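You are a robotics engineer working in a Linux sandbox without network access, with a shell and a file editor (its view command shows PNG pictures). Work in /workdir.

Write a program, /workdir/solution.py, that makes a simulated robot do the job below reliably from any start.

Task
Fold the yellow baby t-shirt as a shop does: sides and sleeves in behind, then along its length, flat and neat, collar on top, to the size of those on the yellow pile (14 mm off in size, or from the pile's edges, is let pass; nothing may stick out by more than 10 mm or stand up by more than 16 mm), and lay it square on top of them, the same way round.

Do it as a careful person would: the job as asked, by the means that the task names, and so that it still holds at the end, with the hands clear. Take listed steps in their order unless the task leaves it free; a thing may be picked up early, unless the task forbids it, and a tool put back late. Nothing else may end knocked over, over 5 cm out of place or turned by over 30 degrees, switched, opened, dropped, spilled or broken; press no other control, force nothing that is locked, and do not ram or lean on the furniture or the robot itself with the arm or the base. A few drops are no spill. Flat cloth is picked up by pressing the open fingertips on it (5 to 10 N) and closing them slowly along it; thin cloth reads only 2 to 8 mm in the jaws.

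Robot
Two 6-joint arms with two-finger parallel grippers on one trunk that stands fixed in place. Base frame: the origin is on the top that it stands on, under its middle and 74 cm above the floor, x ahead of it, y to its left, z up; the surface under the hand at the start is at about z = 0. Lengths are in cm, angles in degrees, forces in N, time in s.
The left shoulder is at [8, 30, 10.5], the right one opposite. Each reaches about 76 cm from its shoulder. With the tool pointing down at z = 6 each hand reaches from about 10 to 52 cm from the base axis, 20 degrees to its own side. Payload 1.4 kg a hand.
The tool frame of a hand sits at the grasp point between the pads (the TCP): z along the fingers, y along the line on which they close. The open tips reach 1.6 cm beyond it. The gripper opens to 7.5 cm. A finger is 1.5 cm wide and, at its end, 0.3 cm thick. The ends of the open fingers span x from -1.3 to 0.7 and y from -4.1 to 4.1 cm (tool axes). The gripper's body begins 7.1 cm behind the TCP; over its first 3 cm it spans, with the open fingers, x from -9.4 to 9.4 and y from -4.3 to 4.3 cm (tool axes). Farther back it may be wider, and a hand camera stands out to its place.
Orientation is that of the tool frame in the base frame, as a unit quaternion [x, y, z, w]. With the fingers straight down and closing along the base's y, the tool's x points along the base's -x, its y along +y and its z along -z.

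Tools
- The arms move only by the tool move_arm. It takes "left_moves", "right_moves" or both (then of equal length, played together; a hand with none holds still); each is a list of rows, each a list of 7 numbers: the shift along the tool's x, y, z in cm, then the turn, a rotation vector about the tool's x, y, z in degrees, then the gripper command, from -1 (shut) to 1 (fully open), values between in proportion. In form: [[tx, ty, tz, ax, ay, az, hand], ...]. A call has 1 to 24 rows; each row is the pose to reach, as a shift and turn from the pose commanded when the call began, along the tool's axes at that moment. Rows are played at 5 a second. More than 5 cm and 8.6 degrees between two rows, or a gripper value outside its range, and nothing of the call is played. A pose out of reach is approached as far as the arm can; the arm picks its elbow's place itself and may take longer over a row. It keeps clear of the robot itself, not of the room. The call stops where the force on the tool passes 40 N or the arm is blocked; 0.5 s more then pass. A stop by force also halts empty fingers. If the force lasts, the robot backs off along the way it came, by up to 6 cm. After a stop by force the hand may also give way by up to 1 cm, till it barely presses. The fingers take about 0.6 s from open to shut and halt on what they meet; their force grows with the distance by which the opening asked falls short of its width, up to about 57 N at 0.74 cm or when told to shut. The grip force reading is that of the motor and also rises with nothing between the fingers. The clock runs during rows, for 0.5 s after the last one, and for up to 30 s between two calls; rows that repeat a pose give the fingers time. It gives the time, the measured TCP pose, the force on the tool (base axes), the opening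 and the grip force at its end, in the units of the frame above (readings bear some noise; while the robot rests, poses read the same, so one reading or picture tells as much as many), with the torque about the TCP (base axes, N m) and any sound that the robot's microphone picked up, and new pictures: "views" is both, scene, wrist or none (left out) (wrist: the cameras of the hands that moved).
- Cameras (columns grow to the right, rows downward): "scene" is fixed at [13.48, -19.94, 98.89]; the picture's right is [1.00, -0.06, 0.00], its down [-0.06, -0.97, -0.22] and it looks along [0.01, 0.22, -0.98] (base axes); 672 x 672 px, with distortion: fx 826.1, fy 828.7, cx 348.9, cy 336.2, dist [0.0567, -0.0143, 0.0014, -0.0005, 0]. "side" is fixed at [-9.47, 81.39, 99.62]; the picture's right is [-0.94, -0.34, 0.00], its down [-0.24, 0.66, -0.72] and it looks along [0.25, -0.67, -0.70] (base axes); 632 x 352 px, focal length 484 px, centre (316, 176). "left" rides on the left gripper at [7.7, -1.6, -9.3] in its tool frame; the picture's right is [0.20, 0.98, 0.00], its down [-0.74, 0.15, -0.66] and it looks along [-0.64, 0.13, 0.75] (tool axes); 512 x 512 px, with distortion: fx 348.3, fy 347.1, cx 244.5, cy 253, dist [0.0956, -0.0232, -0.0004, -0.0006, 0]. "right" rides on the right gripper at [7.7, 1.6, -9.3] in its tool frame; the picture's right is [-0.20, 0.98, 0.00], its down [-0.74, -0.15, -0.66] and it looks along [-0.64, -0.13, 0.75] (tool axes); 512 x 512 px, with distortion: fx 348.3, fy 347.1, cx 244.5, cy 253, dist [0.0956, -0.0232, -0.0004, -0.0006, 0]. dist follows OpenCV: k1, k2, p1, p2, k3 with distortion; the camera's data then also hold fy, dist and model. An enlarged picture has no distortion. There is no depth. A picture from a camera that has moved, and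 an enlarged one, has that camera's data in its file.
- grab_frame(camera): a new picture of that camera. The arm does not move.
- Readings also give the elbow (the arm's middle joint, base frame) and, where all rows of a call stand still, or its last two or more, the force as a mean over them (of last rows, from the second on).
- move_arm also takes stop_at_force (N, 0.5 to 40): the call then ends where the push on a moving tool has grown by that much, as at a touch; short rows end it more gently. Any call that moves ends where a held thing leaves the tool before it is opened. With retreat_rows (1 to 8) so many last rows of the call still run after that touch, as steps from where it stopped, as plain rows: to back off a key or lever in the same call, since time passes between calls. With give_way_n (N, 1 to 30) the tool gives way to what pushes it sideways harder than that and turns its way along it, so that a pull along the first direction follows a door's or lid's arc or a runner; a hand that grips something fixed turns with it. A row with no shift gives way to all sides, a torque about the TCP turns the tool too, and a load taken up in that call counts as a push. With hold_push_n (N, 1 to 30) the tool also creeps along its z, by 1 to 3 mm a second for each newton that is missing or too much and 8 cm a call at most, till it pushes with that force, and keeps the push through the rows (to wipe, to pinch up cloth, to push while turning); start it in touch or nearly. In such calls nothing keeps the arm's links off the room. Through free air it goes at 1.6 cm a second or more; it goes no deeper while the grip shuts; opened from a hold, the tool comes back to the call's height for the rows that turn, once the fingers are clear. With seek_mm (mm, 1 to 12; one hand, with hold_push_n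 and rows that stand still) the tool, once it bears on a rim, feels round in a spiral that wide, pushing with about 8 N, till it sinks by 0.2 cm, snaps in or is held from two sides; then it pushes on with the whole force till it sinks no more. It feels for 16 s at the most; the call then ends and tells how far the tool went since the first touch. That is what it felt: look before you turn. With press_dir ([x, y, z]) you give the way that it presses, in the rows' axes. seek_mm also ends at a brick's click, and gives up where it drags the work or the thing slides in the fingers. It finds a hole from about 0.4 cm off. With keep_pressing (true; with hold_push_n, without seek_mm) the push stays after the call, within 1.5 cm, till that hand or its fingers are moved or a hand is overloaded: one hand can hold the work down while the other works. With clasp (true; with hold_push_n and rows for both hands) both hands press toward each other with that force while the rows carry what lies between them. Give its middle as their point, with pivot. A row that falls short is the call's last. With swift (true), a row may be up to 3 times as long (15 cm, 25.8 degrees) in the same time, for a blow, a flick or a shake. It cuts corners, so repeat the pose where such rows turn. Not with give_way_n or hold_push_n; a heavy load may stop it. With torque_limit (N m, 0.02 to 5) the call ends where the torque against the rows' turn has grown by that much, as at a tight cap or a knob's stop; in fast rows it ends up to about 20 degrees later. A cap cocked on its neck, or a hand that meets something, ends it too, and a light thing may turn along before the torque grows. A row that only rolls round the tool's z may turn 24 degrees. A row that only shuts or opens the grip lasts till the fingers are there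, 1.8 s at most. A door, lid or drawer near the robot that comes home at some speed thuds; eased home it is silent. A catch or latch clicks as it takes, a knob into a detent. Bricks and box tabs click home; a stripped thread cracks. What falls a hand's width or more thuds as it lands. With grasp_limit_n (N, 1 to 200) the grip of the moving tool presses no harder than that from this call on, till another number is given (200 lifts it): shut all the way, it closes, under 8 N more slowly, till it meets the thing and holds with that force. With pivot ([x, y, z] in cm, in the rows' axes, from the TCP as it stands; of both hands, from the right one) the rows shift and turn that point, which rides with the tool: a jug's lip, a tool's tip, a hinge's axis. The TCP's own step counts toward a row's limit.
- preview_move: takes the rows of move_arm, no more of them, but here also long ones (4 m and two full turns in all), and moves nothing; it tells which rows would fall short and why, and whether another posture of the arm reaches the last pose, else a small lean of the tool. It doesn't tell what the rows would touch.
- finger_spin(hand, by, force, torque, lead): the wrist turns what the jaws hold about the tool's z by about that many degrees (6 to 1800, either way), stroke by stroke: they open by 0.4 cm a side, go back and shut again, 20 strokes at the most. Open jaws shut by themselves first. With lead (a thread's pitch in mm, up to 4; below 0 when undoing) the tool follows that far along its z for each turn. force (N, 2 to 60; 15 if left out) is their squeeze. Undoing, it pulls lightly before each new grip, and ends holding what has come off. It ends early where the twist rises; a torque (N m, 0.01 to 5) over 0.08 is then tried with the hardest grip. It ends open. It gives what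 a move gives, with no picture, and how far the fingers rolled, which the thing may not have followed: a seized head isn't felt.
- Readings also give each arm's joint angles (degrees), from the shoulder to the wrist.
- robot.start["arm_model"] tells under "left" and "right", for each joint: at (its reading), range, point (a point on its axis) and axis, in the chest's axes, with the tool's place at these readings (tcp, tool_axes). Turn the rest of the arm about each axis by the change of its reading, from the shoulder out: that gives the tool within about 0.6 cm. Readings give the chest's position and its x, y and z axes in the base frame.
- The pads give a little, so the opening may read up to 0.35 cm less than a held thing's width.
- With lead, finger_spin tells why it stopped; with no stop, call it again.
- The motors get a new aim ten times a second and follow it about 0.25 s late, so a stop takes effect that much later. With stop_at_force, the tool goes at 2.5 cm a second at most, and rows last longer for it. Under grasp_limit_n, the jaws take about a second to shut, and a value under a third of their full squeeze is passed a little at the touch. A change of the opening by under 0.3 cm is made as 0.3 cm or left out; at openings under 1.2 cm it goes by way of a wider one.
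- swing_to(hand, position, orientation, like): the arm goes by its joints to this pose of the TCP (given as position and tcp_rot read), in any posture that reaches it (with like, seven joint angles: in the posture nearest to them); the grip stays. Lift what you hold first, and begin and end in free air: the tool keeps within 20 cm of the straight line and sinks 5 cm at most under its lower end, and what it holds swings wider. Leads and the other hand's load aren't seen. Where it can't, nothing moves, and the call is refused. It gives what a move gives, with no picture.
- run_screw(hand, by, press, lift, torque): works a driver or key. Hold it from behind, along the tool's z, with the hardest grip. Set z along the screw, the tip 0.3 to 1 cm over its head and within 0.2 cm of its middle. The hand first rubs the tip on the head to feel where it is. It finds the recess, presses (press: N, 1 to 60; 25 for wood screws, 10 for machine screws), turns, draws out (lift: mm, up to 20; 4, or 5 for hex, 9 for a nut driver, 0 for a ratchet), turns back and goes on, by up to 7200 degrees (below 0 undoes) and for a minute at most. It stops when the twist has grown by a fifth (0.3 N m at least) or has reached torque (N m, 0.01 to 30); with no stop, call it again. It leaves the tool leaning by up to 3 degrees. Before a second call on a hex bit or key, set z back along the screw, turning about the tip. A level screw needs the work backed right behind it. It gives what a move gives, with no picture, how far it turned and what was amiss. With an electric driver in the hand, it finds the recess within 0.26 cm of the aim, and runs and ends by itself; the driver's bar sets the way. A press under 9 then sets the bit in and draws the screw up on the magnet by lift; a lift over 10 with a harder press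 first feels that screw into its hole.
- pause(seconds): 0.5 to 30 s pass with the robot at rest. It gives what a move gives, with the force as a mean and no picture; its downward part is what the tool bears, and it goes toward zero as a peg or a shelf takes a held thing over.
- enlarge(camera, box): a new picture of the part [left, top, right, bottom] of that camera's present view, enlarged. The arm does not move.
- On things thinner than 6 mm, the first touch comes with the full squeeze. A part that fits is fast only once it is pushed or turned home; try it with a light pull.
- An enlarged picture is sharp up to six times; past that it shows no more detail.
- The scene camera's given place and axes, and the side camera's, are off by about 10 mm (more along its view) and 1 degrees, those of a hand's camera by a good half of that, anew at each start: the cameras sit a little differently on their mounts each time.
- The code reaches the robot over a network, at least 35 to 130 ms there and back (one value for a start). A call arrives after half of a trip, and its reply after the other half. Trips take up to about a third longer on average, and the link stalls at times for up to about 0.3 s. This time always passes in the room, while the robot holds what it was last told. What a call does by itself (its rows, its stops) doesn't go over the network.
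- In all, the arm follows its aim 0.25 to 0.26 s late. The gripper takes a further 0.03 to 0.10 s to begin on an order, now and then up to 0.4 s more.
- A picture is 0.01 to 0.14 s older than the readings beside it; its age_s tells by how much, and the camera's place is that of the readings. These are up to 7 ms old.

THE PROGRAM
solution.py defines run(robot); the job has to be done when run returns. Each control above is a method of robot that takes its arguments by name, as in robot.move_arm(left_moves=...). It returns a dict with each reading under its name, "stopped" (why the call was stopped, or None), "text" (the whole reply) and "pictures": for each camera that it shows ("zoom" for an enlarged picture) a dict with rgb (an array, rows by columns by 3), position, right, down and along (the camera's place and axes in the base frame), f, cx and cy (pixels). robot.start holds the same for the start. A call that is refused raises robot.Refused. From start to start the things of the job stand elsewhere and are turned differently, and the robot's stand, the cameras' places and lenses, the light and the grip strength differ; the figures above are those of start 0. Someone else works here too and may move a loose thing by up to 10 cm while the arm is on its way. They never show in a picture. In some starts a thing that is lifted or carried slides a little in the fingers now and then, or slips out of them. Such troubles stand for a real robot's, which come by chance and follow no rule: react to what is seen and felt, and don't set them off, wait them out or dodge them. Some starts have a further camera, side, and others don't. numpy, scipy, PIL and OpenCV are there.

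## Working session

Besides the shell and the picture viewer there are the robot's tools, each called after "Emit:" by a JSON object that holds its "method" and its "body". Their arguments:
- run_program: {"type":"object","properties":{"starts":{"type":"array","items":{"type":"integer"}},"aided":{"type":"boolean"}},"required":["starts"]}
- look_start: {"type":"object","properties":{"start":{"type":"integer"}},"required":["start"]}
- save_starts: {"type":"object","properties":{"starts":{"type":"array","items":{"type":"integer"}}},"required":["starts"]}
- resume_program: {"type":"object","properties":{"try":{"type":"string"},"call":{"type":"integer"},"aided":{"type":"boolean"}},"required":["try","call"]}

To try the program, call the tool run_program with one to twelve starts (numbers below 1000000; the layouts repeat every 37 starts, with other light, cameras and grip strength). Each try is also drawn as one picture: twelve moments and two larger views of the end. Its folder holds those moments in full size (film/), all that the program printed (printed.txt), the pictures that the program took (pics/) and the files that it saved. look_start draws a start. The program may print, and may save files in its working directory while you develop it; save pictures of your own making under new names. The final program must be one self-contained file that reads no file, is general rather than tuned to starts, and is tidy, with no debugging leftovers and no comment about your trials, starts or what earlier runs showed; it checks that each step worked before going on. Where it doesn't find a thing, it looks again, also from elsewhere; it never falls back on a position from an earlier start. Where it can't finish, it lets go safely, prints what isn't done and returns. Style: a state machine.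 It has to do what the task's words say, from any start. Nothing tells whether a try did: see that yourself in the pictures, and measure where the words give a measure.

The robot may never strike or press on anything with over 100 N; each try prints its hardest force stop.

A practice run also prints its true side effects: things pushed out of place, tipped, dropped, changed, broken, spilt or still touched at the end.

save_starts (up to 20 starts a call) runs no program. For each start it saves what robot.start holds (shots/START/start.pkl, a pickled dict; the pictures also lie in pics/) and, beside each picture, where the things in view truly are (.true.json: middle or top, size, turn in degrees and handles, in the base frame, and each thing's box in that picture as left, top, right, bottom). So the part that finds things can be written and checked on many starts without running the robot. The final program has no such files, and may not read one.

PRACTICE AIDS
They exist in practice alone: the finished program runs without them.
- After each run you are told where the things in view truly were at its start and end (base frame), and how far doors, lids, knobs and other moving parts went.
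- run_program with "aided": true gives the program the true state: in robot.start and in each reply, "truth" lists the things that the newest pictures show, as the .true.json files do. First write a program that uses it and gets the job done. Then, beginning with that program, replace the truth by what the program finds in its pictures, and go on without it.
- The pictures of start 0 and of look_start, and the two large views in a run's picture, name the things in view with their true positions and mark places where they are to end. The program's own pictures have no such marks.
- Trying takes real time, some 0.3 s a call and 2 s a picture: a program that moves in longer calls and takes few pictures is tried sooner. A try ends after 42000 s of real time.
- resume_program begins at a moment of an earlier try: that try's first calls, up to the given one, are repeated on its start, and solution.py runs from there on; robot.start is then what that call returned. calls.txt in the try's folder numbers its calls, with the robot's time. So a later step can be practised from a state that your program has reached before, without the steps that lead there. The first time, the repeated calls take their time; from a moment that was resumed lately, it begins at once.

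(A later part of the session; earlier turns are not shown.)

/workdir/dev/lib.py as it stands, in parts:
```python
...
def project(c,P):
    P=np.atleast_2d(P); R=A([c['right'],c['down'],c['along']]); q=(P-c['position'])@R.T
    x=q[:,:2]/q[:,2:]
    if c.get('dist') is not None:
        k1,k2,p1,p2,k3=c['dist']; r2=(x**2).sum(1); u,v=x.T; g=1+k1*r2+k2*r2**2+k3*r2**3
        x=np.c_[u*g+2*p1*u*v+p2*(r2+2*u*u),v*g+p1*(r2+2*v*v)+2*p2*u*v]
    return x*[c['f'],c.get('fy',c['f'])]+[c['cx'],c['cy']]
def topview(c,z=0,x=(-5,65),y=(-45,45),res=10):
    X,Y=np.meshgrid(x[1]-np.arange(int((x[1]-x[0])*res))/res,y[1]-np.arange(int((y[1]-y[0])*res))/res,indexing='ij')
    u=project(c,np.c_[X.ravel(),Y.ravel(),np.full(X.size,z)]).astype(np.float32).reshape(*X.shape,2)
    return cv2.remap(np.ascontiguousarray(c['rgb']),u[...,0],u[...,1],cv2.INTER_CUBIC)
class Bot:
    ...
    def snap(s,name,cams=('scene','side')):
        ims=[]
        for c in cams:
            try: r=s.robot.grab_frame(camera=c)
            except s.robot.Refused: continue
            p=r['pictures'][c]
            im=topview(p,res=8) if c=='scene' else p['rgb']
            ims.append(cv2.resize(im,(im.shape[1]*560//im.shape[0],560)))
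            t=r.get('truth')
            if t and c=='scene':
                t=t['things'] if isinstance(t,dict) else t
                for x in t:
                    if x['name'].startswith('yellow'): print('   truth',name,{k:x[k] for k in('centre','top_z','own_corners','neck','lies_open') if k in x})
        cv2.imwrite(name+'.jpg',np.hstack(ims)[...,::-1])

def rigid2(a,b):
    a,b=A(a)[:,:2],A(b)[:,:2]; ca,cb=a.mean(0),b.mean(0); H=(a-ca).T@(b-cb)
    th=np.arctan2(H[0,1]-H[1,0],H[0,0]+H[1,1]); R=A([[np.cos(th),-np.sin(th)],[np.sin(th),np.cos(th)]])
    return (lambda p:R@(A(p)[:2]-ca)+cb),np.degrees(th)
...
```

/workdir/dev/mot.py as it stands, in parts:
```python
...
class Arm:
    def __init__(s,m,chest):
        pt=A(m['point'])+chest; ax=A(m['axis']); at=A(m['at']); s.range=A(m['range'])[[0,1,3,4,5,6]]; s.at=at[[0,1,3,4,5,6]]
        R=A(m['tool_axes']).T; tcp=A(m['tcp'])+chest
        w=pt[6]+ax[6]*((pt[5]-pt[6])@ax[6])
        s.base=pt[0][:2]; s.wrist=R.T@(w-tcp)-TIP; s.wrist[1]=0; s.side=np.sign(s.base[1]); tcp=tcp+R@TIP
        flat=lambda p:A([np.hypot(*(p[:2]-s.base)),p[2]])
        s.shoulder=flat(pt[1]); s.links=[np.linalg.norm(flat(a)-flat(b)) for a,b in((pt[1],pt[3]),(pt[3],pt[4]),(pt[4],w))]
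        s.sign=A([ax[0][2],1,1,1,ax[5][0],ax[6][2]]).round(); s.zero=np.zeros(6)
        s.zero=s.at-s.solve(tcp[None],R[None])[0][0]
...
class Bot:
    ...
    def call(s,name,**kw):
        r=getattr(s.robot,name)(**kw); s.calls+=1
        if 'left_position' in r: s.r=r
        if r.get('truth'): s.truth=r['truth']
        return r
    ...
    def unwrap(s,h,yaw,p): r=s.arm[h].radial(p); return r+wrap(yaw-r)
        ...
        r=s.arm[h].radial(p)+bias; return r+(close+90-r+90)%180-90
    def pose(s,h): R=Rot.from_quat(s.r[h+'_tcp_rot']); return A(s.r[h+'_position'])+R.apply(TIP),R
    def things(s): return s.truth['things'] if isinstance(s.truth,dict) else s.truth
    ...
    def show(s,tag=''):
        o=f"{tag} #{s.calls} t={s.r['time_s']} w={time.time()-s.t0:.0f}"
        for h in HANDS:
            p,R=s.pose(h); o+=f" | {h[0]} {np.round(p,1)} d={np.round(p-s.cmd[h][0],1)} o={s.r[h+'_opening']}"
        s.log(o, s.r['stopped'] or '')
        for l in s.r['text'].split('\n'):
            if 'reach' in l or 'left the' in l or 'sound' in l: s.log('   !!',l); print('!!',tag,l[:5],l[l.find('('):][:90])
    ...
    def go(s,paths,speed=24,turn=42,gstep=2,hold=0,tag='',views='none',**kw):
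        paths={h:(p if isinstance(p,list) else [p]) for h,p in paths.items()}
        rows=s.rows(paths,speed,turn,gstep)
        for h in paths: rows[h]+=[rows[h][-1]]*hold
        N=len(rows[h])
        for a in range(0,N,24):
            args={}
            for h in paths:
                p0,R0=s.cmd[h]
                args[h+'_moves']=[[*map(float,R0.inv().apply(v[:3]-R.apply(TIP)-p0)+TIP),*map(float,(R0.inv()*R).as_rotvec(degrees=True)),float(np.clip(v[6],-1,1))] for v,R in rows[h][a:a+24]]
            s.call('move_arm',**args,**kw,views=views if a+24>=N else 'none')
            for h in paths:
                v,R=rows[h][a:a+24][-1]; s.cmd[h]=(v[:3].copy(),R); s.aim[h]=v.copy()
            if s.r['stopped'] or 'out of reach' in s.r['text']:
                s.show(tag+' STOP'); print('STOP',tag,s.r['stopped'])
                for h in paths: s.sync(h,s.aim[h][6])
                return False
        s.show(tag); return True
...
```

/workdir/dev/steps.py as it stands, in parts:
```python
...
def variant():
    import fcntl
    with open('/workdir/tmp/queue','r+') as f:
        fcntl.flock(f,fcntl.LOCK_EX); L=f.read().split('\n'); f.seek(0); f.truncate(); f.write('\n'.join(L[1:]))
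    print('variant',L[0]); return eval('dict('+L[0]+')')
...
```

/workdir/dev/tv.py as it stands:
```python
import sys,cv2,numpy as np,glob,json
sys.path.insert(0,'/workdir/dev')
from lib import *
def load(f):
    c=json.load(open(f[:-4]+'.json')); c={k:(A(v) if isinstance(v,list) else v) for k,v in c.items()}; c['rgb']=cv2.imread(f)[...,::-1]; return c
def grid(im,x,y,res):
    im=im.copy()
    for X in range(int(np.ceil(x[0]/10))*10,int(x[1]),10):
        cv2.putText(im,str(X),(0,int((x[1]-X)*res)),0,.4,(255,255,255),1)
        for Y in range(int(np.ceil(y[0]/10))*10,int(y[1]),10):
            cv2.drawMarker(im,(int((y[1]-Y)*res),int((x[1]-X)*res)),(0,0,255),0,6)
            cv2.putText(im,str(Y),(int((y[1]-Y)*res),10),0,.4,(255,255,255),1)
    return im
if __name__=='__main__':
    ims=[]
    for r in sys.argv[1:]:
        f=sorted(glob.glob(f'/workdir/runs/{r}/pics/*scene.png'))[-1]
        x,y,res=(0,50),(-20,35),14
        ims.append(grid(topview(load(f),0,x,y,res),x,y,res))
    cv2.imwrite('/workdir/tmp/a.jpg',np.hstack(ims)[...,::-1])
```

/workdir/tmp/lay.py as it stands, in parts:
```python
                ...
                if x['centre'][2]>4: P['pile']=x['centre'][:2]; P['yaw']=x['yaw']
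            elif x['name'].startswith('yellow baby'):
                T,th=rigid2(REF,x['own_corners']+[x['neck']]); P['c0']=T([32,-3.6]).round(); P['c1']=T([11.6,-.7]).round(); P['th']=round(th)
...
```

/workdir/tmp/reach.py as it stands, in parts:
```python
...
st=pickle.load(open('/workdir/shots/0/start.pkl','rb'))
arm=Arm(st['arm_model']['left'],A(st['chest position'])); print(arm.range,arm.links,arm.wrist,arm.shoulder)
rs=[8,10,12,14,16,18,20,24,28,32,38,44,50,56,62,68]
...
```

View /workdir/tmp/a.jpg

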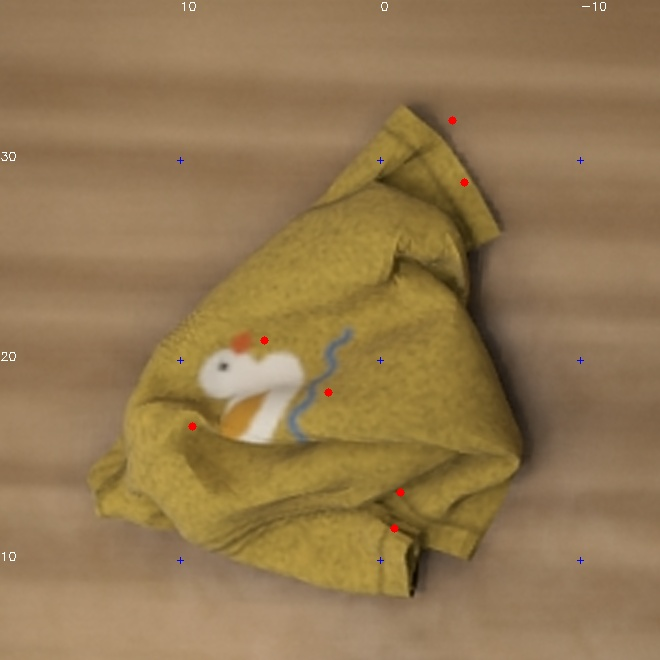

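```bash
mkdir -p /workdir/src && cd /workdir && cat > src/motion.py <<'E'
import cv2
import numpy as np
from scipy import ndimage, optimize
from scipy.spatial.transform import Rotation

HANDS = ("left", "right")
SIDE = {"left": 1, "right": -1}
OTHER = {"left": "right", "right": "left"}


class Trouble(Exception):
    """A step did not go as it should."""


# ---------------------------------------------------------------- geometry

def heading(degrees):
    angle = np.radians(degrees)
    return np.stack([np.cos(angle), np.sin(angle)], -1)


def bearing(vector):
    vector = np.asarray(vector)
    return np.degrees(np.arctan2(vector[..., 1], vector[..., 0]))


def wrap(degrees, period=360):
    return (degrees + period / 2) % period - period / 2


def unit(vector):
    return np.asarray(vector) / max(np.linalg.norm(vector), 1e-9)


def at(point, height):
    return np.array([point[0], point[1], height], float)


def distance(a, b):
    return float(np.linalg.norm(np.subtract(a, b)))


# ---------------------------------------------------------------- arms

DOWN = Rotation.from_quat([0, 1, 0, 0])
TIP = np.array([0, 0, 1.6])
# Balls (x, y, z, radius) round the left hand, from its fingertips, in tool axes.
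HAND_BALLS = np.array([[-.5, 3, -4.6, 2.5], [-.5, -3, -4.6, 2.5], [-7, 3.5, -9, 2.5], [-7, -3.5, -9, 2.5],
                       [-2.5, 0, -10, 4], [8.7, -1.8, -12.4, 1.6], [-4.6, 0, -17, 4.2]])
RADII = np.r_[HAND_BALLS[:, 3], 4, 5.2, 3.8, 3.8, 7]
# Capsules (end, end, radius) round the left half of the robot's fixed parts.
BODY = (((.8, 0, 0), (-.3, 0, 5.7), 5.4), ((-.3, 0, 5.7), (-9, 0, 39), 3.2),
        ((6, 30, 0), (6, 30, 11.8), 6.5), ((5.5, 23.6, 3.5), (5.5, 36.4, 3.5), 5.4))
FARTHEST_X = 55.5


def tool_rotation(turns):
    """Tool orientations from rows of (yaw, lean of the fingers along x, along y)."""
    yaw, along_x, along_y = np.radians(np.atleast_2d(turns)).T
    zero = 0 * yaw
    return (Rotation.from_rotvec(np.c_[along_y, -along_x, zero])
            * Rotation.from_rotvec(np.c_[zero, zero, yaw]) * DOWN)


def tool_turns(rotation):
    """The inverse of tool_rotation."""
    fingers = rotation.apply([0, 0, 1])
    lean = np.degrees(np.arccos(np.clip(-fingers[2], -1, 1))) * unit(fingers[:2])
    upright = (tool_rotation([0, *lean])[0] * DOWN.inv()).inv() * rotation
    return np.r_[bearing(-upright.apply([1, 0, 0])), lean]


def body_gap(balls):
    centres = balls[:, :9].copy()
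    centres[..., 1] = np.abs(centres[..., 1])
    gap = np.inf
    for start, end, radius in BODY:
        axis = np.subtract(end, start)
        share = np.clip((centres - start) @ axis / (axis @ axis), 0, 1)
        apart = np.linalg.norm(centres - start - share[..., None] * axis, axis=-1)
        gap = np.minimum(gap, (apart - radius - RADII[:9]).min(-1))
    return gap


def arm_gap(balls, others):
    squares = (balls ** 2).sum(-1)[..., None] + (others ** 2).sum(-1) - 2 * balls @ others.T
    return (np.sqrt(np.maximum(squares, 0)) - RADII[:, None] - RADII).min((-1, -2))


class Arm:
    """Closed-form kinematics of one arm."""

    def __init__(self, model, chest):
        joints = [0, 1, 3, 4, 5, 6]
        point, axis = np.array(model["point"]) + chest, np.array(model["axis"])
        axes = np.array(model["tool_axes"]).T
        tip = np.array(model["tcp"]) + chest + axes @ TIP
        wrist = point[6] + axis[6] * ((point[5] - point[6]) @ axis[6])
        self.range = np.array(model["range"])[joints]
        self.base = point[0][:2]
        self.wrist = axes.T @ (wrist - tip) * [1, 0, 1]
        chain = np.array([[distance(p[:2], self.base), p[2]] for p in (point[1], point[3], point[4], wrist)])
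        self.shoulder, self.links = chain[0], np.linalg.norm(np.diff(chain, axis=0), axis=1)
        self.sign = np.round([axis[0][2], 1, 1, 1, axis[5][0], axis[6][2]])
        self.zero = np.zeros(6)
        self.zero = np.array(model["at"])[joints] - self.solve(tip, axes[None])[0][0]

    def radial(self, point):
        return bearing(np.asarray(point)[..., :2] - self.base)

    def solve(self, tip, axes):
        """Joint angles, their least margin to a limit, and the balls round the arm."""
        upper, fore, last = self.links
        wrist = tip + axes @ self.wrist
        reach = np.linalg.norm(wrist[:, :2] - self.base, axis=1)
        out = (wrist[:, :2] - self.base) / reach[:, None]
        fingers = axes[:, :, 2]
        sideways = fingers[:, 1] * out[:, 0] - fingers[:, 0] * out[:, 1]
        pitch = np.arctan2(fingers[:, 2], (fingers[:, :2] * out).sum(1))
        pitch -= 2 * np.pi * (pitch > np.pi / 2)
        knuckle = np.c_[reach - last * np.cos(pitch), wrist[:, 2] - last * np.sin(pitch)]
        span = knuckle - self.shoulder
        cosine = ((span ** 2).sum(1) - upper ** 2 - fore ** 2) / (2 * upper * fore)
        bend = np.arccos(np.clip(cosine, -1, 1))
        rise = np.arctan2(span[:, 1], span[:, 0]) + np.arctan2(fore * np.sin(bend), upper + fore * np.cos(bend))
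        normal = np.c_[-np.sin(pitch)[:, None] * out, np.cos(pitch)]
        roll = np.arctan2(-(axes[:, :, 1] * normal).sum(1), -(axes[:, :, 0] * normal).sum(1))
        angles = np.degrees(np.c_[np.arctan2(out[:, 1], out[:, 0]), -rise, bend, rise - bend - pitch,
                                  np.arcsin(np.clip(sideways, -1, 1)), roll]) * self.sign + self.zero
        margin = np.minimum(angles - self.range[:, 0], self.range[:, 1] - angles).min(1)
        margin = np.minimum.reduce([margin, 300 * (.995 - np.abs(cosine)), 4 * (reach - 5)])
        elbow = self.shoulder + upper * np.c_[np.cos(rise), np.sin(rise)]
        elbow, knuckle = (np.c_[self.base + p[:, :1] * out, p[:, 1]] for p in (elbow, knuckle))
        hand = tip + (axes @ (HAND_BALLS[:, :3] * [1, np.sign(self.base[1]), 1]).T).transpose(0, 2, 1)
        links = [wrist + 6 * normal, knuckle, .7 * knuckle + .3 * elbow, .4 * knuckle + .6 * elbow, elbow]
        return angles, margin, np.concatenate([hand, np.stack(links, 1)], 1)


# ---------------------------------------------------------------- planning and moving

# Weights on straying from the wished yaw, lean along the jaws' line, and lean across it.
FREE, HOLD, TOUCH = (0, .1, .1), (1, .4, .4), (4, 40, 2)
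YAW_STEPS, LEAN_STEPS = np.arange(-180, 180, 15.), np.arange(-40, 41, 8.)
STRAYS = np.stack(np.meshgrid(YAW_STEPS, LEAN_STEPS, LEAN_STEPS, indexing="ij"), -1)


class Stop:
    """A place on a hand's path: fingertips, the line the jaws close on, lean, opening (None keeps it)."""

    def __init__(self, tip, jaws=None, firm=FREE, lean=(0, 0), opening=None, speed=22):
        self.tip, self.jaws, self.firm, self.lean = np.array(tip, float), jaws, firm, np.array(lean, float)
        self.opening, self.speed = opening, speed


class Plan:
    """Nodes (tip, yaw, lean, opening) for each hand; marks are the nodes of the stops."""

    def __init__(self, nodes, speeds, marks, cost, clash):
        self.nodes, self.speeds, self.marks, self.cost, self.clash = nodes, speeds, marks, cost, clash
        self.done = 0

    @property
    def feasible(self):
        return self.clash < 1.5


class Motion:
    """Plans hand orientations that keep the arms clear, and plays the paths."""

    def __init__(self, robot):
        self.robot, self.reading = robot, robot.start
        chest = np.array(robot.start["chest position"])
        self.arm = {h: Arm(robot.start["arm_model"][h], chest) for h in HANDS}
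        self.aim = {h: self.measured(h, robot.start[h + "_opening"]) for h in HANDS}
        self.pile = None

    def tip(self, hand):
        rotation = Rotation.from_quat(self.reading[hand + "_tcp_rot"])
        return np.array(self.reading[hand + "_position"]) + rotation.apply(TIP)

    def opening(self, hand):
        return self.reading[hand + "_opening"]

    def measured(self, hand, opening):
        return np.r_[self.tip(hand), tool_turns(Rotation.from_quat(self.reading[hand + "_tcp_rot"])), opening]

    def balls(self, hand, node):
        return self.arm[hand].solve(node[:3], tool_rotation(node[3:6]).as_matrix())[2][0]

    def plan(self, paths):
        """paths gives equally many stops for each hand that moves."""
        steps, marks = [], []
        for i in range(len(next(iter(paths.values())))):
            count = 1
            for hand, path in paths.items():
                way = distance(path[i].tip, path[i - 1].tip if i else self.aim[hand][:3])
                free = FREE in (path[i].firm, path[max(i - 1, 0)].firm)
                count = max(count, int(np.ceil(way / 5)), 4 * (free and (i == 0 or way > 8)))
            steps.append(count)
            marks.append(sum(steps))
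        wishes = {h: self.wishes(h, path, steps) for h, path in paths.items()}
        options = {h: [self.options(h, *node) for node in zip(*wishes[h])] for h in paths}
        balls = {h: [self.balls(h, self.aim[h])] * marks[-1] if h not in paths else None for h in HANDS}
        best = None
        for first in paths:
            nodes, costs, trial = {}, {}, dict(balls)
            for hand in (first, OTHER[first], first) if len(paths) == 2 else (first,):
                nodes[hand], trial[hand], costs[hand] = self.search(
                    hand, wishes[hand][0], options[hand], trial[OTHER[hand]])
            cost, clash = sum(c[0] for c in costs.values()), max(c[1] for c in costs.values())
            if best is None or cost < best.cost:
                speeds = np.repeat([stop.speed for stop in paths[first]], steps)
                best = Plan(nodes, speeds, marks, cost, clash)
            if clash <= 0:
                break
        return best

    def wishes(self, hand, path, steps):
        """The wished node, and its weights, at each step of the path."""
        last, last_firm, nodes, weights = self.aim[hand], FREE, [], []
        for stop, count in zip(path, steps):
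            yaw = self.arm[hand].radial(stop.tip) if stop.jaws is None else stop.jaws + 90
            lean = stop.lean + np.clip(2 * (stop.tip[2] - 13), 0, 50) * heading(self.arm[hand].radial(stop.tip))
            node = np.r_[stop.tip, last[3] + wrap(yaw - last[3], 180), lean,
                         last[6] if stop.opening is None else stop.opening]
            nodes += list(np.linspace(last, node, count + 1)[1:])
            weights += [np.minimum(last_firm, stop.firm)] * (count - 1) + [stop.firm]
            last, last_firm = node, stop.firm
        return nodes, weights

    def options(self, hand, node, weights):
        """Cost, clearance and balls of every orientation near the wished one."""
        strays = STRAYS.reshape(-1, 3)
        _, margin, balls = self.arm[hand].solve(node[:3], tool_rotation(node[3:6] + strays).as_matrix())
        usable = np.flatnonzero(margin >= min(-3, np.sort(margin)[-30]))
        strays, balls = strays[usable], balls[usable]
        under = balls[:, 2:, 2] - RADII[2:]
        if self.pile is not None:
            beside = np.linalg.norm(balls[:, 2:, :2] - self.pile[:2], axis=-1) - RADII[2:] - 11
            under = np.minimum(under, np.maximum(beside, under - self.pile[2]))
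        gap = np.minimum.reduce([body_gap(balls), under.min(1) + .5, (margin[usable] - 1) / 2,
                                 FARTHEST_X - (balls[..., 0] + RADII).max(1) + 1.5])
        along = (strays[:, 1:] * heading(node[3] + strays[:, 0] + 90)).sum(1)
        across = (strays[:, 1:] ** 2).sum(1) - along ** 2
        cost = (weights[0] * (wrap(strays[:, 0], 180) / 20) ** 2 + (weights[1] * along ** 2 + weights[2] * across) / 400
                + .1 * (wrap(node[3] + strays[:, 0] - self.arm[hand].radial(node)) / 90) ** 2)
        return usable, cost, gap, balls

    def search(self, hand, wishes, options, others):
        """The cheapest smooth chain of orientations, by dynamic programming."""
        yaw_change = np.abs(wrap(YAW_STEPS[:, None] - YAW_STEPS))
        lean_cost = ((LEAN_STEPS[:, None] - LEAN_STEPS) / 16) ** 2
        changes = ((yaw_change / 45) ** 2 + 1e4 * (yaw_change > 60), lean_cost, lean_cost)
        total = np.full(STRAYS.shape[:3], 1e6)
        total[tuple(np.array(total.shape) // 2)] = 0
        tables, gaps = [], []
        for k, (usable, cost, gap, balls) in enumerate(options):
            if others is not None:
                gap = np.minimum(gap, arm_gap(balls, others[k]) - .5)
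            for axis, change in enumerate(changes):
                total = np.moveaxis((np.moveaxis(total, axis, -1)[..., None] + change).min(-2), -1, axis)
            own = np.full(total.size, 1e5)
            own[usable] = cost + 4 * np.maximum(0, 1.5 - gap) ** 2
            total = total + own.reshape(total.shape)
            tables.append(total)
            gaps.append(gap)
        nodes, balls, clash, onward = [], [], -np.inf, 0
        for k in reversed(range(len(options))):
            best = np.argmin(tables[k] + onward)
            i, j, m = np.unravel_index(best, total.shape)
            onward = changes[0][i][:, None, None] + changes[1][j][:, None] + changes[2][m]
            option = min(np.searchsorted(options[k][0], best), len(gaps[k]) - 1)
            nodes.insert(0, wishes[k] + np.r_[0, 0, 0, STRAYS[i, j, m], 0])
            balls.insert(0, options[k][3][option])
            clash = max(clash, -gaps[k][option] if options[k][0][option] == best else 99)
        nodes = np.array([self.aim[hand]] + nodes)
        nodes[:, 3] = np.degrees(np.unwrap(np.radians(nodes[:, 3])))
        return nodes, balls, (total.min(), clash)

    def play(self, plan, upto=-1, **options):
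        """Go on along a plan up to one of its stops."""
        if not plan.feasible:
            raise Trouble("no clear path for the arms")
        first, last = plan.done, plan.marks[upto]
        nodes = {h: n[first:last + 1].copy() for h, n in plan.nodes.items()}
        rows = np.full(last - first, 1e-3)
        for hand, n in nodes.items():
            n[:, 6] = np.where(n[:, 6] == n[0, 6], self.aim[hand][6], n[:, 6])
            change = np.diff(n, axis=0)
            rows = np.maximum.reduce([rows, np.linalg.norm(change[:, :3], axis=1) * 5 / plan.speeds[first:last],
                                      np.linalg.norm(change[:, 3:6], axis=1) / 7.8, np.abs(change[:, 6]) / 2.5])
        clock = np.r_[0, np.cumsum(rows)]
        ends = clock[[0] + [m - first for m in plan.marks if first < m <= last]]
        times = np.concatenate([np.linspace(a, b, int(np.ceil(b - a)) + 1)[1:] for a, b in zip(ends, ends[1:])])
        plan.done = last
        self.send({h: np.array([np.interp(times, clock, c) for c in n.T]).T for h, n in nodes.items()}, **options)

    def go(self, paths, **options):
        self.play(self.plan(paths), **options)

    def shift(self, hands, by=(0, 0, 0), opening=None, rows=1, **options):
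        """A short straight move, or a change of grip, with the orientation kept."""
        self.send({h: np.linspace(self.aim[h], np.r_[self.aim[h][:3] + (by[h] if isinstance(by, dict) else by),
                                                     self.aim[h][3:6], self.aim[h][6] if opening is None else opening],
                                  rows + 1)[1:] for h in hands}, **options)

    def send(self, nodes, views="none", **options):
        count = len(next(iter(nodes.values())))
        for start in range(0, count, 24):
            moves = {}
            for hand, n in nodes.items():
                n, back = n[start:start + 24], tool_rotation(self.aim[hand][3:6])[0].inv()
                rotation = tool_rotation(n[:, 3:6])
                shift = back.apply(n[:, :3] - rotation.apply(TIP) - self.aim[hand][:3]) + TIP
                moves[hand + "_moves"] = np.c_[shift, (back * rotation).as_rotvec(degrees=True),
                                               np.clip(n[:, 6] / 3.75 - 1, -1, 1)].tolist()
            try:
                self.reading = self.robot.move_arm(**moves, **options, views=views if start + 24 >= count else "none")
            except self.robot.Refused as refusal:
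                raise Trouble(f"move refused: {refusal}")
            halted = self.reading["stopped"] or ("out of reach" in self.reading["text"] and "a pose is out of reach")
            for hand, n in nodes.items():
                node = n[start:start + 24][-1]
                self.aim[hand] = self.measured(hand, node[6]) if halted else node.copy()
            if halted:
                raise Trouble(halted)
E
grep -h -o "out of reach.*" runs/*/log.txt | cut -c1-200 | sort | uniq | head -5; grep -h "commanded pose" runs/*/log.txt runs/*/printed.txt | cut -c1-220 | sort | uniq | head
```

```text
out of reach, approached as far as the arm can: row 1 (row 1: joint 4 at its end (1 is at the shoulder); short by 0.3 cm and 5.0 degrees)
out of reach, approached as far as the arm can: row 1 (row 1: joint 4 at its end (1 is at the shoulder); short by 0.3 cm and 6.0 degrees)
out of reach, approached as far as the arm can: row 1 (row 1: joint 4 at its end (1 is at the shoulder); short by 0.9 cm and 6.0 degrees)
out of reach, approached as far as the arm can: row 1 (row 1: the arm would meet the other arm; short by 1.1 cm and 0.0 degrees)
out of reach, approached as far as the arm can: row 1 (row 1: the arm would meet the other arm; short by 1.2 cm and 0.0 degrees)
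   !! stopped in row 4 (left hand): the held thing left the tool; the commanded pose is now the measured one
!! fold STOP stopp (left hand): the held thing left the tool; the commanded pose is now the measured one
STOP fold stopped in row 1 (left hand): the arm was blocked (arm near the other arm); the commanded pose is now the measured one
STOP fold stopped in row 4 (left hand): the held thing left the tool; the commanded pose is now the measured one
STOP pinch above stopped in row 12 (left hand): the arm was blocked (arm near the other arm); the commanded pose is now the measured one
fold STOP #20 t=37.8 w=6 | l [35.3 -5.1 11. ] d=[-1.4 -5.6  7.8] o=0.0 | r [ 12.9 -15.3  10.5] d=[  1.9 -12.8   7.3] o=0.0 stopped in row 1 (left hand): the arm was blocked (arm near the other arm); the commanded pose is
fold STOP #35 t=68.8 w=138 | l [13.7  7.6  6.9] d=[-26.3   0.3   4.3] o=0.0 | r [13.5 -4.2  7. ] d=[-26.4   0.6   4.4] o=0.31 stopped in row 4 (left hand): the held thing left the tool; the commanded pose is now the meas
pinch above STOP #9 t=18.8 w=251 | l [24.8 -1.6 11.5] d=[ 1.2 19.2  7.5] o=3.8 | r [ 20.2 -27.8  11.8] d=[ 2.8 -6.4  7.8] o=3.76 stopped in row 12 (left hand): the arm was blocked (arm near the other arm); the commanded 
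```

```bash
cd /workdir && python3 - <<'E'
import re
s=open('src/motion.py').read()
s=s.replace('''the line the jaws close on, lean, opening (None keeps it)."""

    def __init__(self, tip, jaws=None, firm=FREE, lean=(0, 0), opening=None, speed=22):
        self.tip, self.jaws, self.firm, self.lean = np.array(tip, float), jaws, firm, np.array(lean, float)
        self.opening, self.speed = opening, speed
''','''the line the jaws close on, and the fingers' lean."""

    def __init__(self, tip, jaws=None, firm=FREE, lean=(0, 0), speed=22):
        self.tip, self.lean = np.array(tip, float), np.array(lean, float)
        self.jaws, self.firm, self.speed = jaws, firm, speed
''')
s=s.replace("(tip, yaw, lean, opening) for","(tip, yaw, lean) for")
s=s.replace('''        self.aim = {h: self.measured(h, robot.start[h + "_opening"]) for h in HANDS}
''','''        self.aim = {h: self.measured(h) for h in HANDS}
        self.grip = {h: self.opening(h) for h in HANDS}
''')
s=s.replace("def measured(self, hand, opening):","def measured(self, hand):").replace('''_tcp_rot"])), opening]''','''_tcp_rot"]))]''')
s=s.replace('''180), lean,
                         last[6] if stop.opening is None else stop.opening]''','180), lean]')
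s=s.replace("STRAYS[i, j, m], 0]","STRAYS[i, j, m]]")
s=s.replace("3:6]","3:]")
a=s.index("    def play(")
s=s[:a]+'''    def play(self, plan, upto=-1, **options):
        """Go on along a plan up to one of its stops."""
        if not plan.feasible:
            raise Trouble("no clear path for the arms")
        first, last = plan.done, plan.marks[upto]
        nodes = {h: np.vstack([self.aim[h], n[first + 1:last + 1]]) for h, n in plan.nodes.items()}
        rows = np.full(last - first, 1e-3)
        for n in nodes.values():
            change = np.diff(n, axis=0)
            rows = np.maximum.reduce([rows, np.linalg.norm(change[:, :3], axis=1) * 5 / plan.speeds[first:last],
                                      np.linalg.norm(change[:, 3:], axis=1) / 7.5])
        clock = np.r_[0, np.cumsum(rows)]
        ends = clock[[0] + [m - first for m in plan.marks if first < m <= last]]
        times = np.concatenate([np.linspace(a, b, int(np.ceil(b - a)) + 1)[1:] for a, b in zip(ends, ends[1:])])
        plan.done = last
        self.send({h: np.array([np.interp(times, clock, c) for c in n.T]).T for h, n in nodes.items()}, **options)

    def go(self, paths, **options):
        self.play(self.plan(paths), **options)

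    def shift(self, shifts, rows=1, **options):
        """A short straight move with the orientation kept."""
        self.send({h: self.aim[h] + np.linspace(0, np.r_[by, 0, 0, 0], rows + 1)[1:] for h, by in shifts.items()},
                  **options)

    def send(self, nodes, opening=None, over=1, views="none", **options):
        """Play nodes as rows; the jaws go to the opening over the first rows."""
        count = len(next(iter(nodes.values())))
        for start in range(0, count, 24):
            moves, grips = {}, {}
            for hand, n in nodes.items():
                n, back = n[start:start + 24], tool_rotation(self.aim[hand][3:])[0].inv()
                rotation = tool_rotation(n[:, 3:])
                shift = back.apply(n[:, :3] - rotation.apply(TIP) - self.aim[hand][:3]) + TIP
                grips[hand] = np.interp(np.arange(len(n)) + 1, [0, over],
                                        [self.grip[hand], self.grip[hand] if opening is None else opening])
                moves[hand + "_moves"] = np.c_[shift, (back * rotation).as_rotvec(degrees=True),
                                               np.clip(grips[hand] / 3.75 - 1, -1, 1)].tolist()
            try:
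                self.reading = self.robot.move_arm(**moves, **options, views=views if start + 24 >= count else "none")
            except self.robot.Refused as refusal:
                raise Trouble(f"move refused: {refusal}")
            halted = self.reading["stopped"] or ("out of reach" in self.reading["text"] and "a pose is out of reach")
            for hand, n in nodes.items():
                self.aim[hand] = self.measured(hand) if halted else n[start:start + 24][-1].copy()
                self.grip[hand] = grips[hand][-1]
            if halted:
                raise Trouble(halted)
'''
open('src/motion.py','w').write(s)
E
cat > dev/h.py <<'E'
"""dev harness round src/motion.py"""
import sys,os,time,pickle; sys.path[:0]=['/workdir/src','/workdir/dev']
from motion import *
from lib import project,topview,rigid2
from tv import grid
A=np.array
REF=[[21.0, 5.8, 0.2], [18.4, 2.6, 0.2], [28.9, -4.2, 0.2], [13.4, -1.0, 1.2],[16.7, 9.4, 0.3]]
def startno(): return int(os.getcwd().split('start')[-1].split('_')[0]) if 'start' in os.getcwd() else 0
def variant():
    import fcntl
    with open('/workdir/tmp/queue','r+') as f:
        fcntl.flock(f,fcntl.LOCK_EX); L=f.read().split('\n'); f.seek(0); f.truncate(); f.write('\n'.join(L[1:]))
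    print('variant',L[0]); return eval('dict('+L[0]+')')
class Proxy:
    def __init__(s,robot): s._r=robot; s.start=robot.start; s.Refused=robot.Refused; s.calls=0; s.truth=robot.start.get('truth')
    def __getattr__(s,n):
        def f(**k):
            r=getattr(s._r,n)(**k); s.calls+=1
            if r.get('truth'): s.truth=r['truth']
            return r
        return f
class Dev(Motion):
    def __init__(s,robot,state=None):
        s.f=open('log.txt','w',buffering=1); s.t0=time.time(); s.mem={}; s.start=startno(); s.tag=''
        if not state: return super().__init__(Proxy(robot))
        s.robot=Proxy(robot); d=pickle.load(open('/workdir/runs/'+state+'.pkl','rb')); s.robot.calls,s.robot.truth=d.pop('calls'),d.pop('truth'); s.__dict__.update(d)
    def log(s,*a): print(*a,file=s.f)
    def save(s,name):
        s.log('SAVE',name,s.robot.calls); pickle.dump(dict({k:getattr(s,k) for k in('arm','aim','grip','reading','mem','pile')},calls=s.robot.calls,truth=s.robot.truth),open(name+'.pkl','wb'))
    def things(s): t=s.robot.truth; return t['things'] if isinstance(t,dict) else t
    def shirt(s): return next((x for x in s.things() if x['name'].startswith('yellow baby')),None)
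    def plan(s,paths):
        t=time.process_time(); p=super().plan(paths); s.log(f'  plan cost={p.cost:.1f} clash={p.clash:.1f} cpu={time.process_time()-t:.1f}'); return p
    def send(s,nodes,**k):
        try: super().send(nodes,**k)
        except Trouble as e: s.log('TROUBLE',e,[l for l in s.reading['text'].split('\n') if 'reach' in l]); raise
        finally:
            s.log(f"{s.tag} #{s.robot.calls} t={s.reading['time_s']} w={time.time()-s.t0:.0f}",*[f"| {h[0]} {s.tip(h).round(1)} d={(s.tip(h)-s.aim[h][:3]).round(1)} {s.aim[h][3:].round()} o={s.opening(h)}" for h in nodes])
    def cam(s,c):
        if c not in s.mem: s.mem[c]={k:v for k,v in s.robot.grab_frame(camera=c)['pictures'][c].items() if k!='rgb'}
        return s.mem[c]
    def zoom(s,name,c,half=24,z=0):
        cam=s.cam('scene'); u=project(cam,A([[c[0]+i*half,c[1]+j*half,z] for i in(-1,1) for j in(-1,1)])); m=project(cam,at(c,z))[0]; r=min(335,np.linalg.norm(u[0]-u[1])*.58)
        m=np.clip(m,r,672-r); p=s.robot.enlarge(camera='scene',box=[int(v) for v in(*(m-r),*(m+r))])['pictures']['zoom']
        x,y,res=(c[0]-half,c[0]+half),(c[1]-half,c[1]+half),300/half
        cv2.imwrite(name+'.jpg',grid(topview(p,z,x,y,res),x,y,res)[...,::-1])
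        x=s.shirt() if s.robot.truth else None
        if x: s.log('   truth',name,*[f'{k}={x[k]}'.replace(' ','') for k in('centre','top_z','own_corners','neck','lies_open','corners') if k in x])
    def sideview(s,name,c,half=15):
        cam=s.cam('side'); m=project(cam,A(c,float))[0]; r=min(170,half*cam['f']/distance(c,cam['position'])); m=np.clip(m,r,[632-r,352-r])
        cv2.imwrite(name+'.jpg',cv2.resize(s.robot.enlarge(camera='side',box=[int(v) for v in(*(m-r),*(m+r))])['pictures']['zoom']['rgb'],(600,600))[...,::-1])
    def approach(s,tracks,z=-.8):
        """tracks: hand -> [(point,jaws), stops...]"""
        paths={}
        for h,t in tracks.items():
            p,j=t[0]
            paths[h]=[Stop(at(p,9),j),Stop(at(p,2.5),j,TOUCH),Stop(at(p,z),j,TOUCH,speed=9)]+list(t[1:])
        return s.plan(paths)
    def pinch(s,plan,op=4,over=1):
        hands=list(plan.nodes); s.tag='down'; s.play(plan,2,opening=op); todo=hands
        for k in range(3):
            s.tag='close'; s.shift({h:[0,0,-.03*(over>1)*over] for h in todo},rows=over,opening=0,over=over)
            s.log('PINCH',k,over,*[(h,s.opening(h)) for h in todo])
            todo=[h for h in todo if s.opening(h)<.1]
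            if not todo: return
            s.tag='retry'; s.shift({h:[0,0,3.5] for h in todo},rows=2); s.shift({h:[0,0,0] for h in todo},opening=op+1); s.shift({h:[0,0,-3.7] for h in todo},rows=3)
        raise Trouble('pinch')
    def release(s,op=3,hands=HANDS):
        s.tag='open'; s.shift({h:[0,0,0] for h in hands},opening=op)
    def park(s,hands=HANDS,up=7):
        s.tag='park'; s.go({h:[Stop(s.aim[h][:3]+[0,0,up],s.aim[h][3]+90,HOLD),Stop([27,SIDE[h]*42,14],None)] for h in hands})
E
cat > dev/p.py <<'E'
from h import *
LAY=pickle.load(open('/workdir/tmp/lay.pkl','rb'))
def setup(b):
    sh=b.shirt(); T,th=rigid2(REF,sh['own_corners']+[sh['neck']]); L=LAY[b.start%37]
    d=1 if abs(th)>90 else -1; py=L['pile'][1]; b.pile=at(L['pile'],6)
    b.mem.update(d=d,yc=min(0,py-33) if d>0 else max(0,py+33),pile=L['pile'],pyaw=L['yaw'])
    return T,th
def pass1(b,T,th,end_jaws=0,zr=1.5,dry=False):
    d,yc=b.mem['d'],b.mem['yc']; cuffs=[(T([32,-3.6]),40+th),(T([11.6,-.7]),th)]
    cuffs=dict(zip(HANDS,cuffs if d>0 else cuffs[::-1])); x0,x1=(16,37) if d>0 else (43,20)
    tr={}
    for h,(p,j) in cuffs.items():
        y=lambda w:yc+SIDE[h]*w
        mid=.5*p+.5*A([24 if d>0 else 32,y(16)])
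        tr[h]=[(p,j),Stop(at(p,5),j,HOLD),Stop(at(mid,15),None),Stop([x0+d*4,y(17.5),24],None),Stop([x0,y(17.5),21],end_jaws),Stop([x0+d*6,y(17.7),11],end_jaws,HOLD),Stop([x1-d*3,y(17.7),3],end_jaws,HOLD),Stop([x1,y(17.7),zr],end_jaws,HOLD)]
    plan=b.approach(tr)
    if dry: return plan
    b.pinch(plan); b.tag='lay'; b.play(plan); b.release(3.5); b.park()
def page(b,over=20,k=.97,lift=0,op=4,zr=1.0,inset=(1.8,1.3),slow=1,dry=False):
    d,yc=b.mem['d'],b.mem['yc']; sh=b.shirt(); C=A(sh['own_corners'])[:,:2]
    hem=sorted(C[:2],key=lambda p:-p[1]); lat=unit(hem[0]-hem[1]); up=A([lat[1],-lat[0]])*d
    G={h:hem[i]+up*inset[0]-SIDE[h]*lat*inset[1] for i,h in enumerate(HANDS)}; m=(G['left']+G['right'])/2
    R=20.; crease=m+up*R; w=11.3; xe=11 if d>0 else 45
    tr={}
    for h in HANDS:
        s=SIDE[h]*lat*w
        arc=lambda a,e=0:at(crease+s-up*(k*R+e)*np.cos(np.radians(a)),zr+(k*R+e)*np.sin(np.radians(a)))
        E=A([xe,yc+SIDE[h]*w]); j=bearing(lat)
        tr[h]=[(G[h],j)]+[Stop(arc(a,e),j,HOLD) for a,e in((30,0),(60,0),(90,lift),(90+over,lift),(75,lift))]+[Stop(at(E+[d*5,0],9),90,HOLD),Stop(at(E+[d*1.5,0],3),90,HOLD),Stop(at(E,zr),90,HOLD)]
    plan=b.approach(tr)
    if dry: return plan
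    b.pinch(plan,op,slow); b.tag='page'; b.play(plan); b.release(3); b.park()
E
cat > tmp/t.py <<'E'
import sys; sys.path.insert(0,'/workdir/dev')
from p import *
import json,glob
os.chdir('/workdir/tmp')
class R: Refused=Exception
for n in range(37):
    r=R(); r.start=pickle.load(open(f'/workdir/shots/{n}/start.pkl','rb')); T=[]
    for f in glob.glob(f'/workdir/shots/{n}/pics/*.true.json'):
        t=json.load(open(f)); T+=t['things'] if isinstance(t,dict) else t
    r.start['truth']=T; b=Dev(r); b.start=n; t=time.time(); p=pass1(b,*setup(b),dry=True)
    print(n,round(p.cost,1),round(p.clash,1),round(time.time()-t,1),end=' | ')
    if n==0: print(np.c_[p.nodes['left'],p.nodes['right']].round().astype(int))
E
python3 tmp/t.py
```

```text
0 9.9 -0.6 1.2 | [[ 40  30  11   0  -1   0  40 -30  11   1  -2   0]
 [ 37  26  11 -10  -1   0  39 -27  11  -5  -2   0]
 [ 33  23  11 -20  -1   0  38 -24  10 -10  -2   0]
 [ 30  19  10 -30  -1   0  37 -21  10 -16  -1   0]
 [ 27  16  10 -40  -1   0  36 -18  10 -22  -1   0]
 [ 24  13  10 -50  -1   0  35 -15  10 -27  -1   0]
 [ 21   9  10 -60   0   0  35 -12  10 -33  -1   0]
 [ 18   6   9 -70   0   0  34  -9   9 -39   0   0]
 [ 15   3   9 -80   0   0  33  -6   9 -44   0   0]
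 [ 12  -1   9 -90   0   0  32  -4   9 -50   0   0]
 [ 12  -1   6 -90   0   0  32  -4   6 -50   0   0]
 [ 12  -1   2 -90   0   0  32  -4   2 -50   0   0]
 [ 12  -1  -1 -90   0   0  32  -4  -1 -50   0   0]
 [ 12  -1   2 -90  -8   0  32  -4   2 -50   0   0]
 [ 12  -1   5 -90   0   0  32  -4   5 -50   0   0]
 [ 14   2   8 -80   1  -1  32  -4   8 -57   1   1]
 [ 17   5  10 -70   1  -2  32  -5  10 -64   1   1]
 [ 19   8  12 -45   2  -2  32  -6  12 -71   2   2]
 [ 22  11  15 -20   3  -3  32  -6  15 -78   3   3]
 [ 25  14  17 -12   6  -3  33  -7  17 -65   6   4]
 [ 29  16  19  -4  10  -3  35  -8  19 -53   9   6]
 [ 32  19  20   4  14  -3  36  -9  20 -40  13   8]
 [ 36  22  22  12  18  -4  38 -10  22 -27  24   9]
 [ 39  24  24  20  22  -4  39 -11  24 -15  27  11]
 [ 43  24  21 -75  16  -2  43 -11  21  45  22   7]
 [ 42  24  18 -75  12  -2  42 -11  18  45  19   6]
 [ 40  24  16 -75   8  -1  40 -11  16  60  15   4]
 [ 38  24  14 -75   4  -1  38 -11  14  75  12   2]
 [ 37  24  11 -90   0   0  37 -11  11  90   0   0]
 [ 34  24   9 -90   0   0  34 -11   9  90   0   0]
 [ 30  24   7 -90   0   0  30 -11   7  90   0   0]
 [ 26  24   5 -90   0   0  26 -11   5  90   0   0]
 [ 23  24   3 -90   0   0  23 -11   3  90   0   0]
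 [ 20  24   2 -90   0   0  20 -11   2  90   0   0]]
1 39.2 -0.1 1.1 | 2 8.5 -1.6 1.2 | 3 14.3 -1.0 1.0 | 4 31.0 -0.5 1.2 | 5 14.2 -1.2 0.9 | 6 10.2 -1.1 1.0 | 7 58.5 -0.8 1.1 | 8 24.0 -1.6 1.0 | 9 17.7 -1.5 1.0 | 10 9.1 -0.5 1.0 | 11 13.5 -1.0 0.9 | 12 15.4 -1.2 1.1 | 13 7.6 -1.4 1.0 | 14 6.4 -1.5 1.0 | 15 11.3 -1.4 1.0 | 16 12.9 -0.8 1.0 | 17 37.9 -0.6 1.3 | 18 5.4 -1.4 1.2 | 19 3.6 -1.5 1.2 | 20 8.0 -1.5 1.3 | 21 4.0 -1.4 1.1 | 22 3.3 -1.5 1.1 | 23 2.8 -1.2 1.0 | 24 47.2 -0.2 1.3 | 25 17.0 -1.4 1.1 | 26 62.4 -0.3 1.2 | 27 6.2 -1.6 1.2 | 28 13.5 -0.1 1.0 | 29 11.7 -0.9 1.1 | 30 14.9 -0.7 1.0 | 31 9.0 -1.4 1.1 | 32 8.5 -1.6 1.1 | 33 13.1 -1.5 1.2 | 34 8.9 -1.2 1.2 | 35 33.5 -0.2 1.1 | 36 5.0 -1.8 1.0 | 
```

```bash
cd /workdir && python3 - <<'E'
s=open('src/motion.py').read()
a=s.index("    def wishes("); b=s.index("    def options(")
s=s[:a]+'''    def wishes(self, hand, path, marks):
        """The wished node, and its weights, at each step of the path."""
        arm, start, steps = self.arm[hand], self.aim[hand], np.arange(1, marks[-1] + 1)
        stops = np.array([np.r_[start[:3], start[4:]]] + [
            np.r_[s.tip, s.lean + np.clip(2 * (s.tip[2] - 13), 0, 50) * heading(arm.radial(s.tip))] for s in path])
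        nodes = np.array([np.interp(steps, [0] + marks, column) for column in stops.T]).T
        places, yaws = [0], [start[3]]
        for stop, mark in zip(path, marks):
            if stop.jaws is not None or mark == marks[-1]:
                yaw = arm.radial(stop.tip) if stop.jaws is None else stop.jaws + 90
                places.append(mark)
                yaws.append(yaws[-1] + wrap(yaw - yaws[-1], 180))
        firm = np.array([FREE] + [stop.firm for stop in path])
        ahead = np.searchsorted(marks, steps) + 1
        weights = np.where(np.isin(steps, marks)[:, None], firm[ahead], np.minimum(firm[ahead], firm[ahead - 1]))
        return np.insert(nodes, 3, np.interp(steps, places, yaws), axis=1), weights

'''+s[b:]
s=s.replace("self.wishes(h, path, steps)","self.wishes(h, path, marks)")
open('src/motion.py','w').write(s)
E
python3 tmp/t.py | tail -1; cat > solution.py <<'E'
import sys; sys.path.insert(0,'/workdir/dev')
from p import *
def run(robot):
    b=Dev(robot); i=[0,20,26,27,33,17,23,28].index(b.start)
    T,th=setup(b); c=[28,b.mem['yc']]
    pass1(b,T,th,end_jaws=90*(i%2)); b.zoom('a',c,26); b.save('s1')
    page(b,lift=6*(i//2%2),slow=1+4*(i%3==0)); b.zoom('b',c,26); b.save('s2')
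E
```

```text
1 38.7 -0.1 1.0 | 2 7.9 -1.4 1.0 | 3 14.5 -1.0 0.9 | 4 31.6 -0.5 1.1 | 5 14.4 -1.2 1.0 | 6 10.6 -1.1 0.9 | 7 58.8 -0.8 1.0 | 8 24.5 -1.6 1.0 | 9 18.2 -1.5 1.1 | 10 9.2 -0.5 1.0 | 11 13.6 -1.0 0.9 | 12 15.8 -1.2 1.0 | 13 7.9 -1.4 0.9 | 14 6.7 -1.9 0.9 | 15 11.8 -1.5 0.9 | 16 13.3 -0.6 1.0 | 17 37.8 -0.6 1.1 | 18 5.6 -1.5 0.9 | 19 3.8 -1.6 0.9 | 20 8.8 -1.4 0.9 | 21 4.2 -1.4 0.9 | 22 3.7 -1.6 0.9 | 23 3.0 -1.2 0.9 | 24 47.4 -0.2 1.1 | 25 17.4 -1.5 0.9 | 26 62.4 -0.3 1.1 | 27 7.8 -1.4 1.0 | 28 13.6 -0.1 0.9 | 29 12.2 -0.9 1.0 | 30 15.1 -0.7 0.9 | 31 9.7 -1.2 0.9 | 32 7.9 -1.3 1.0 | 33 12.7 -1.3 1.0 | 34 9.4 -1.2 1.0 | 35 33.1 -0.2 0.9 | 36 5.2 -1.5 0.9 | 
```

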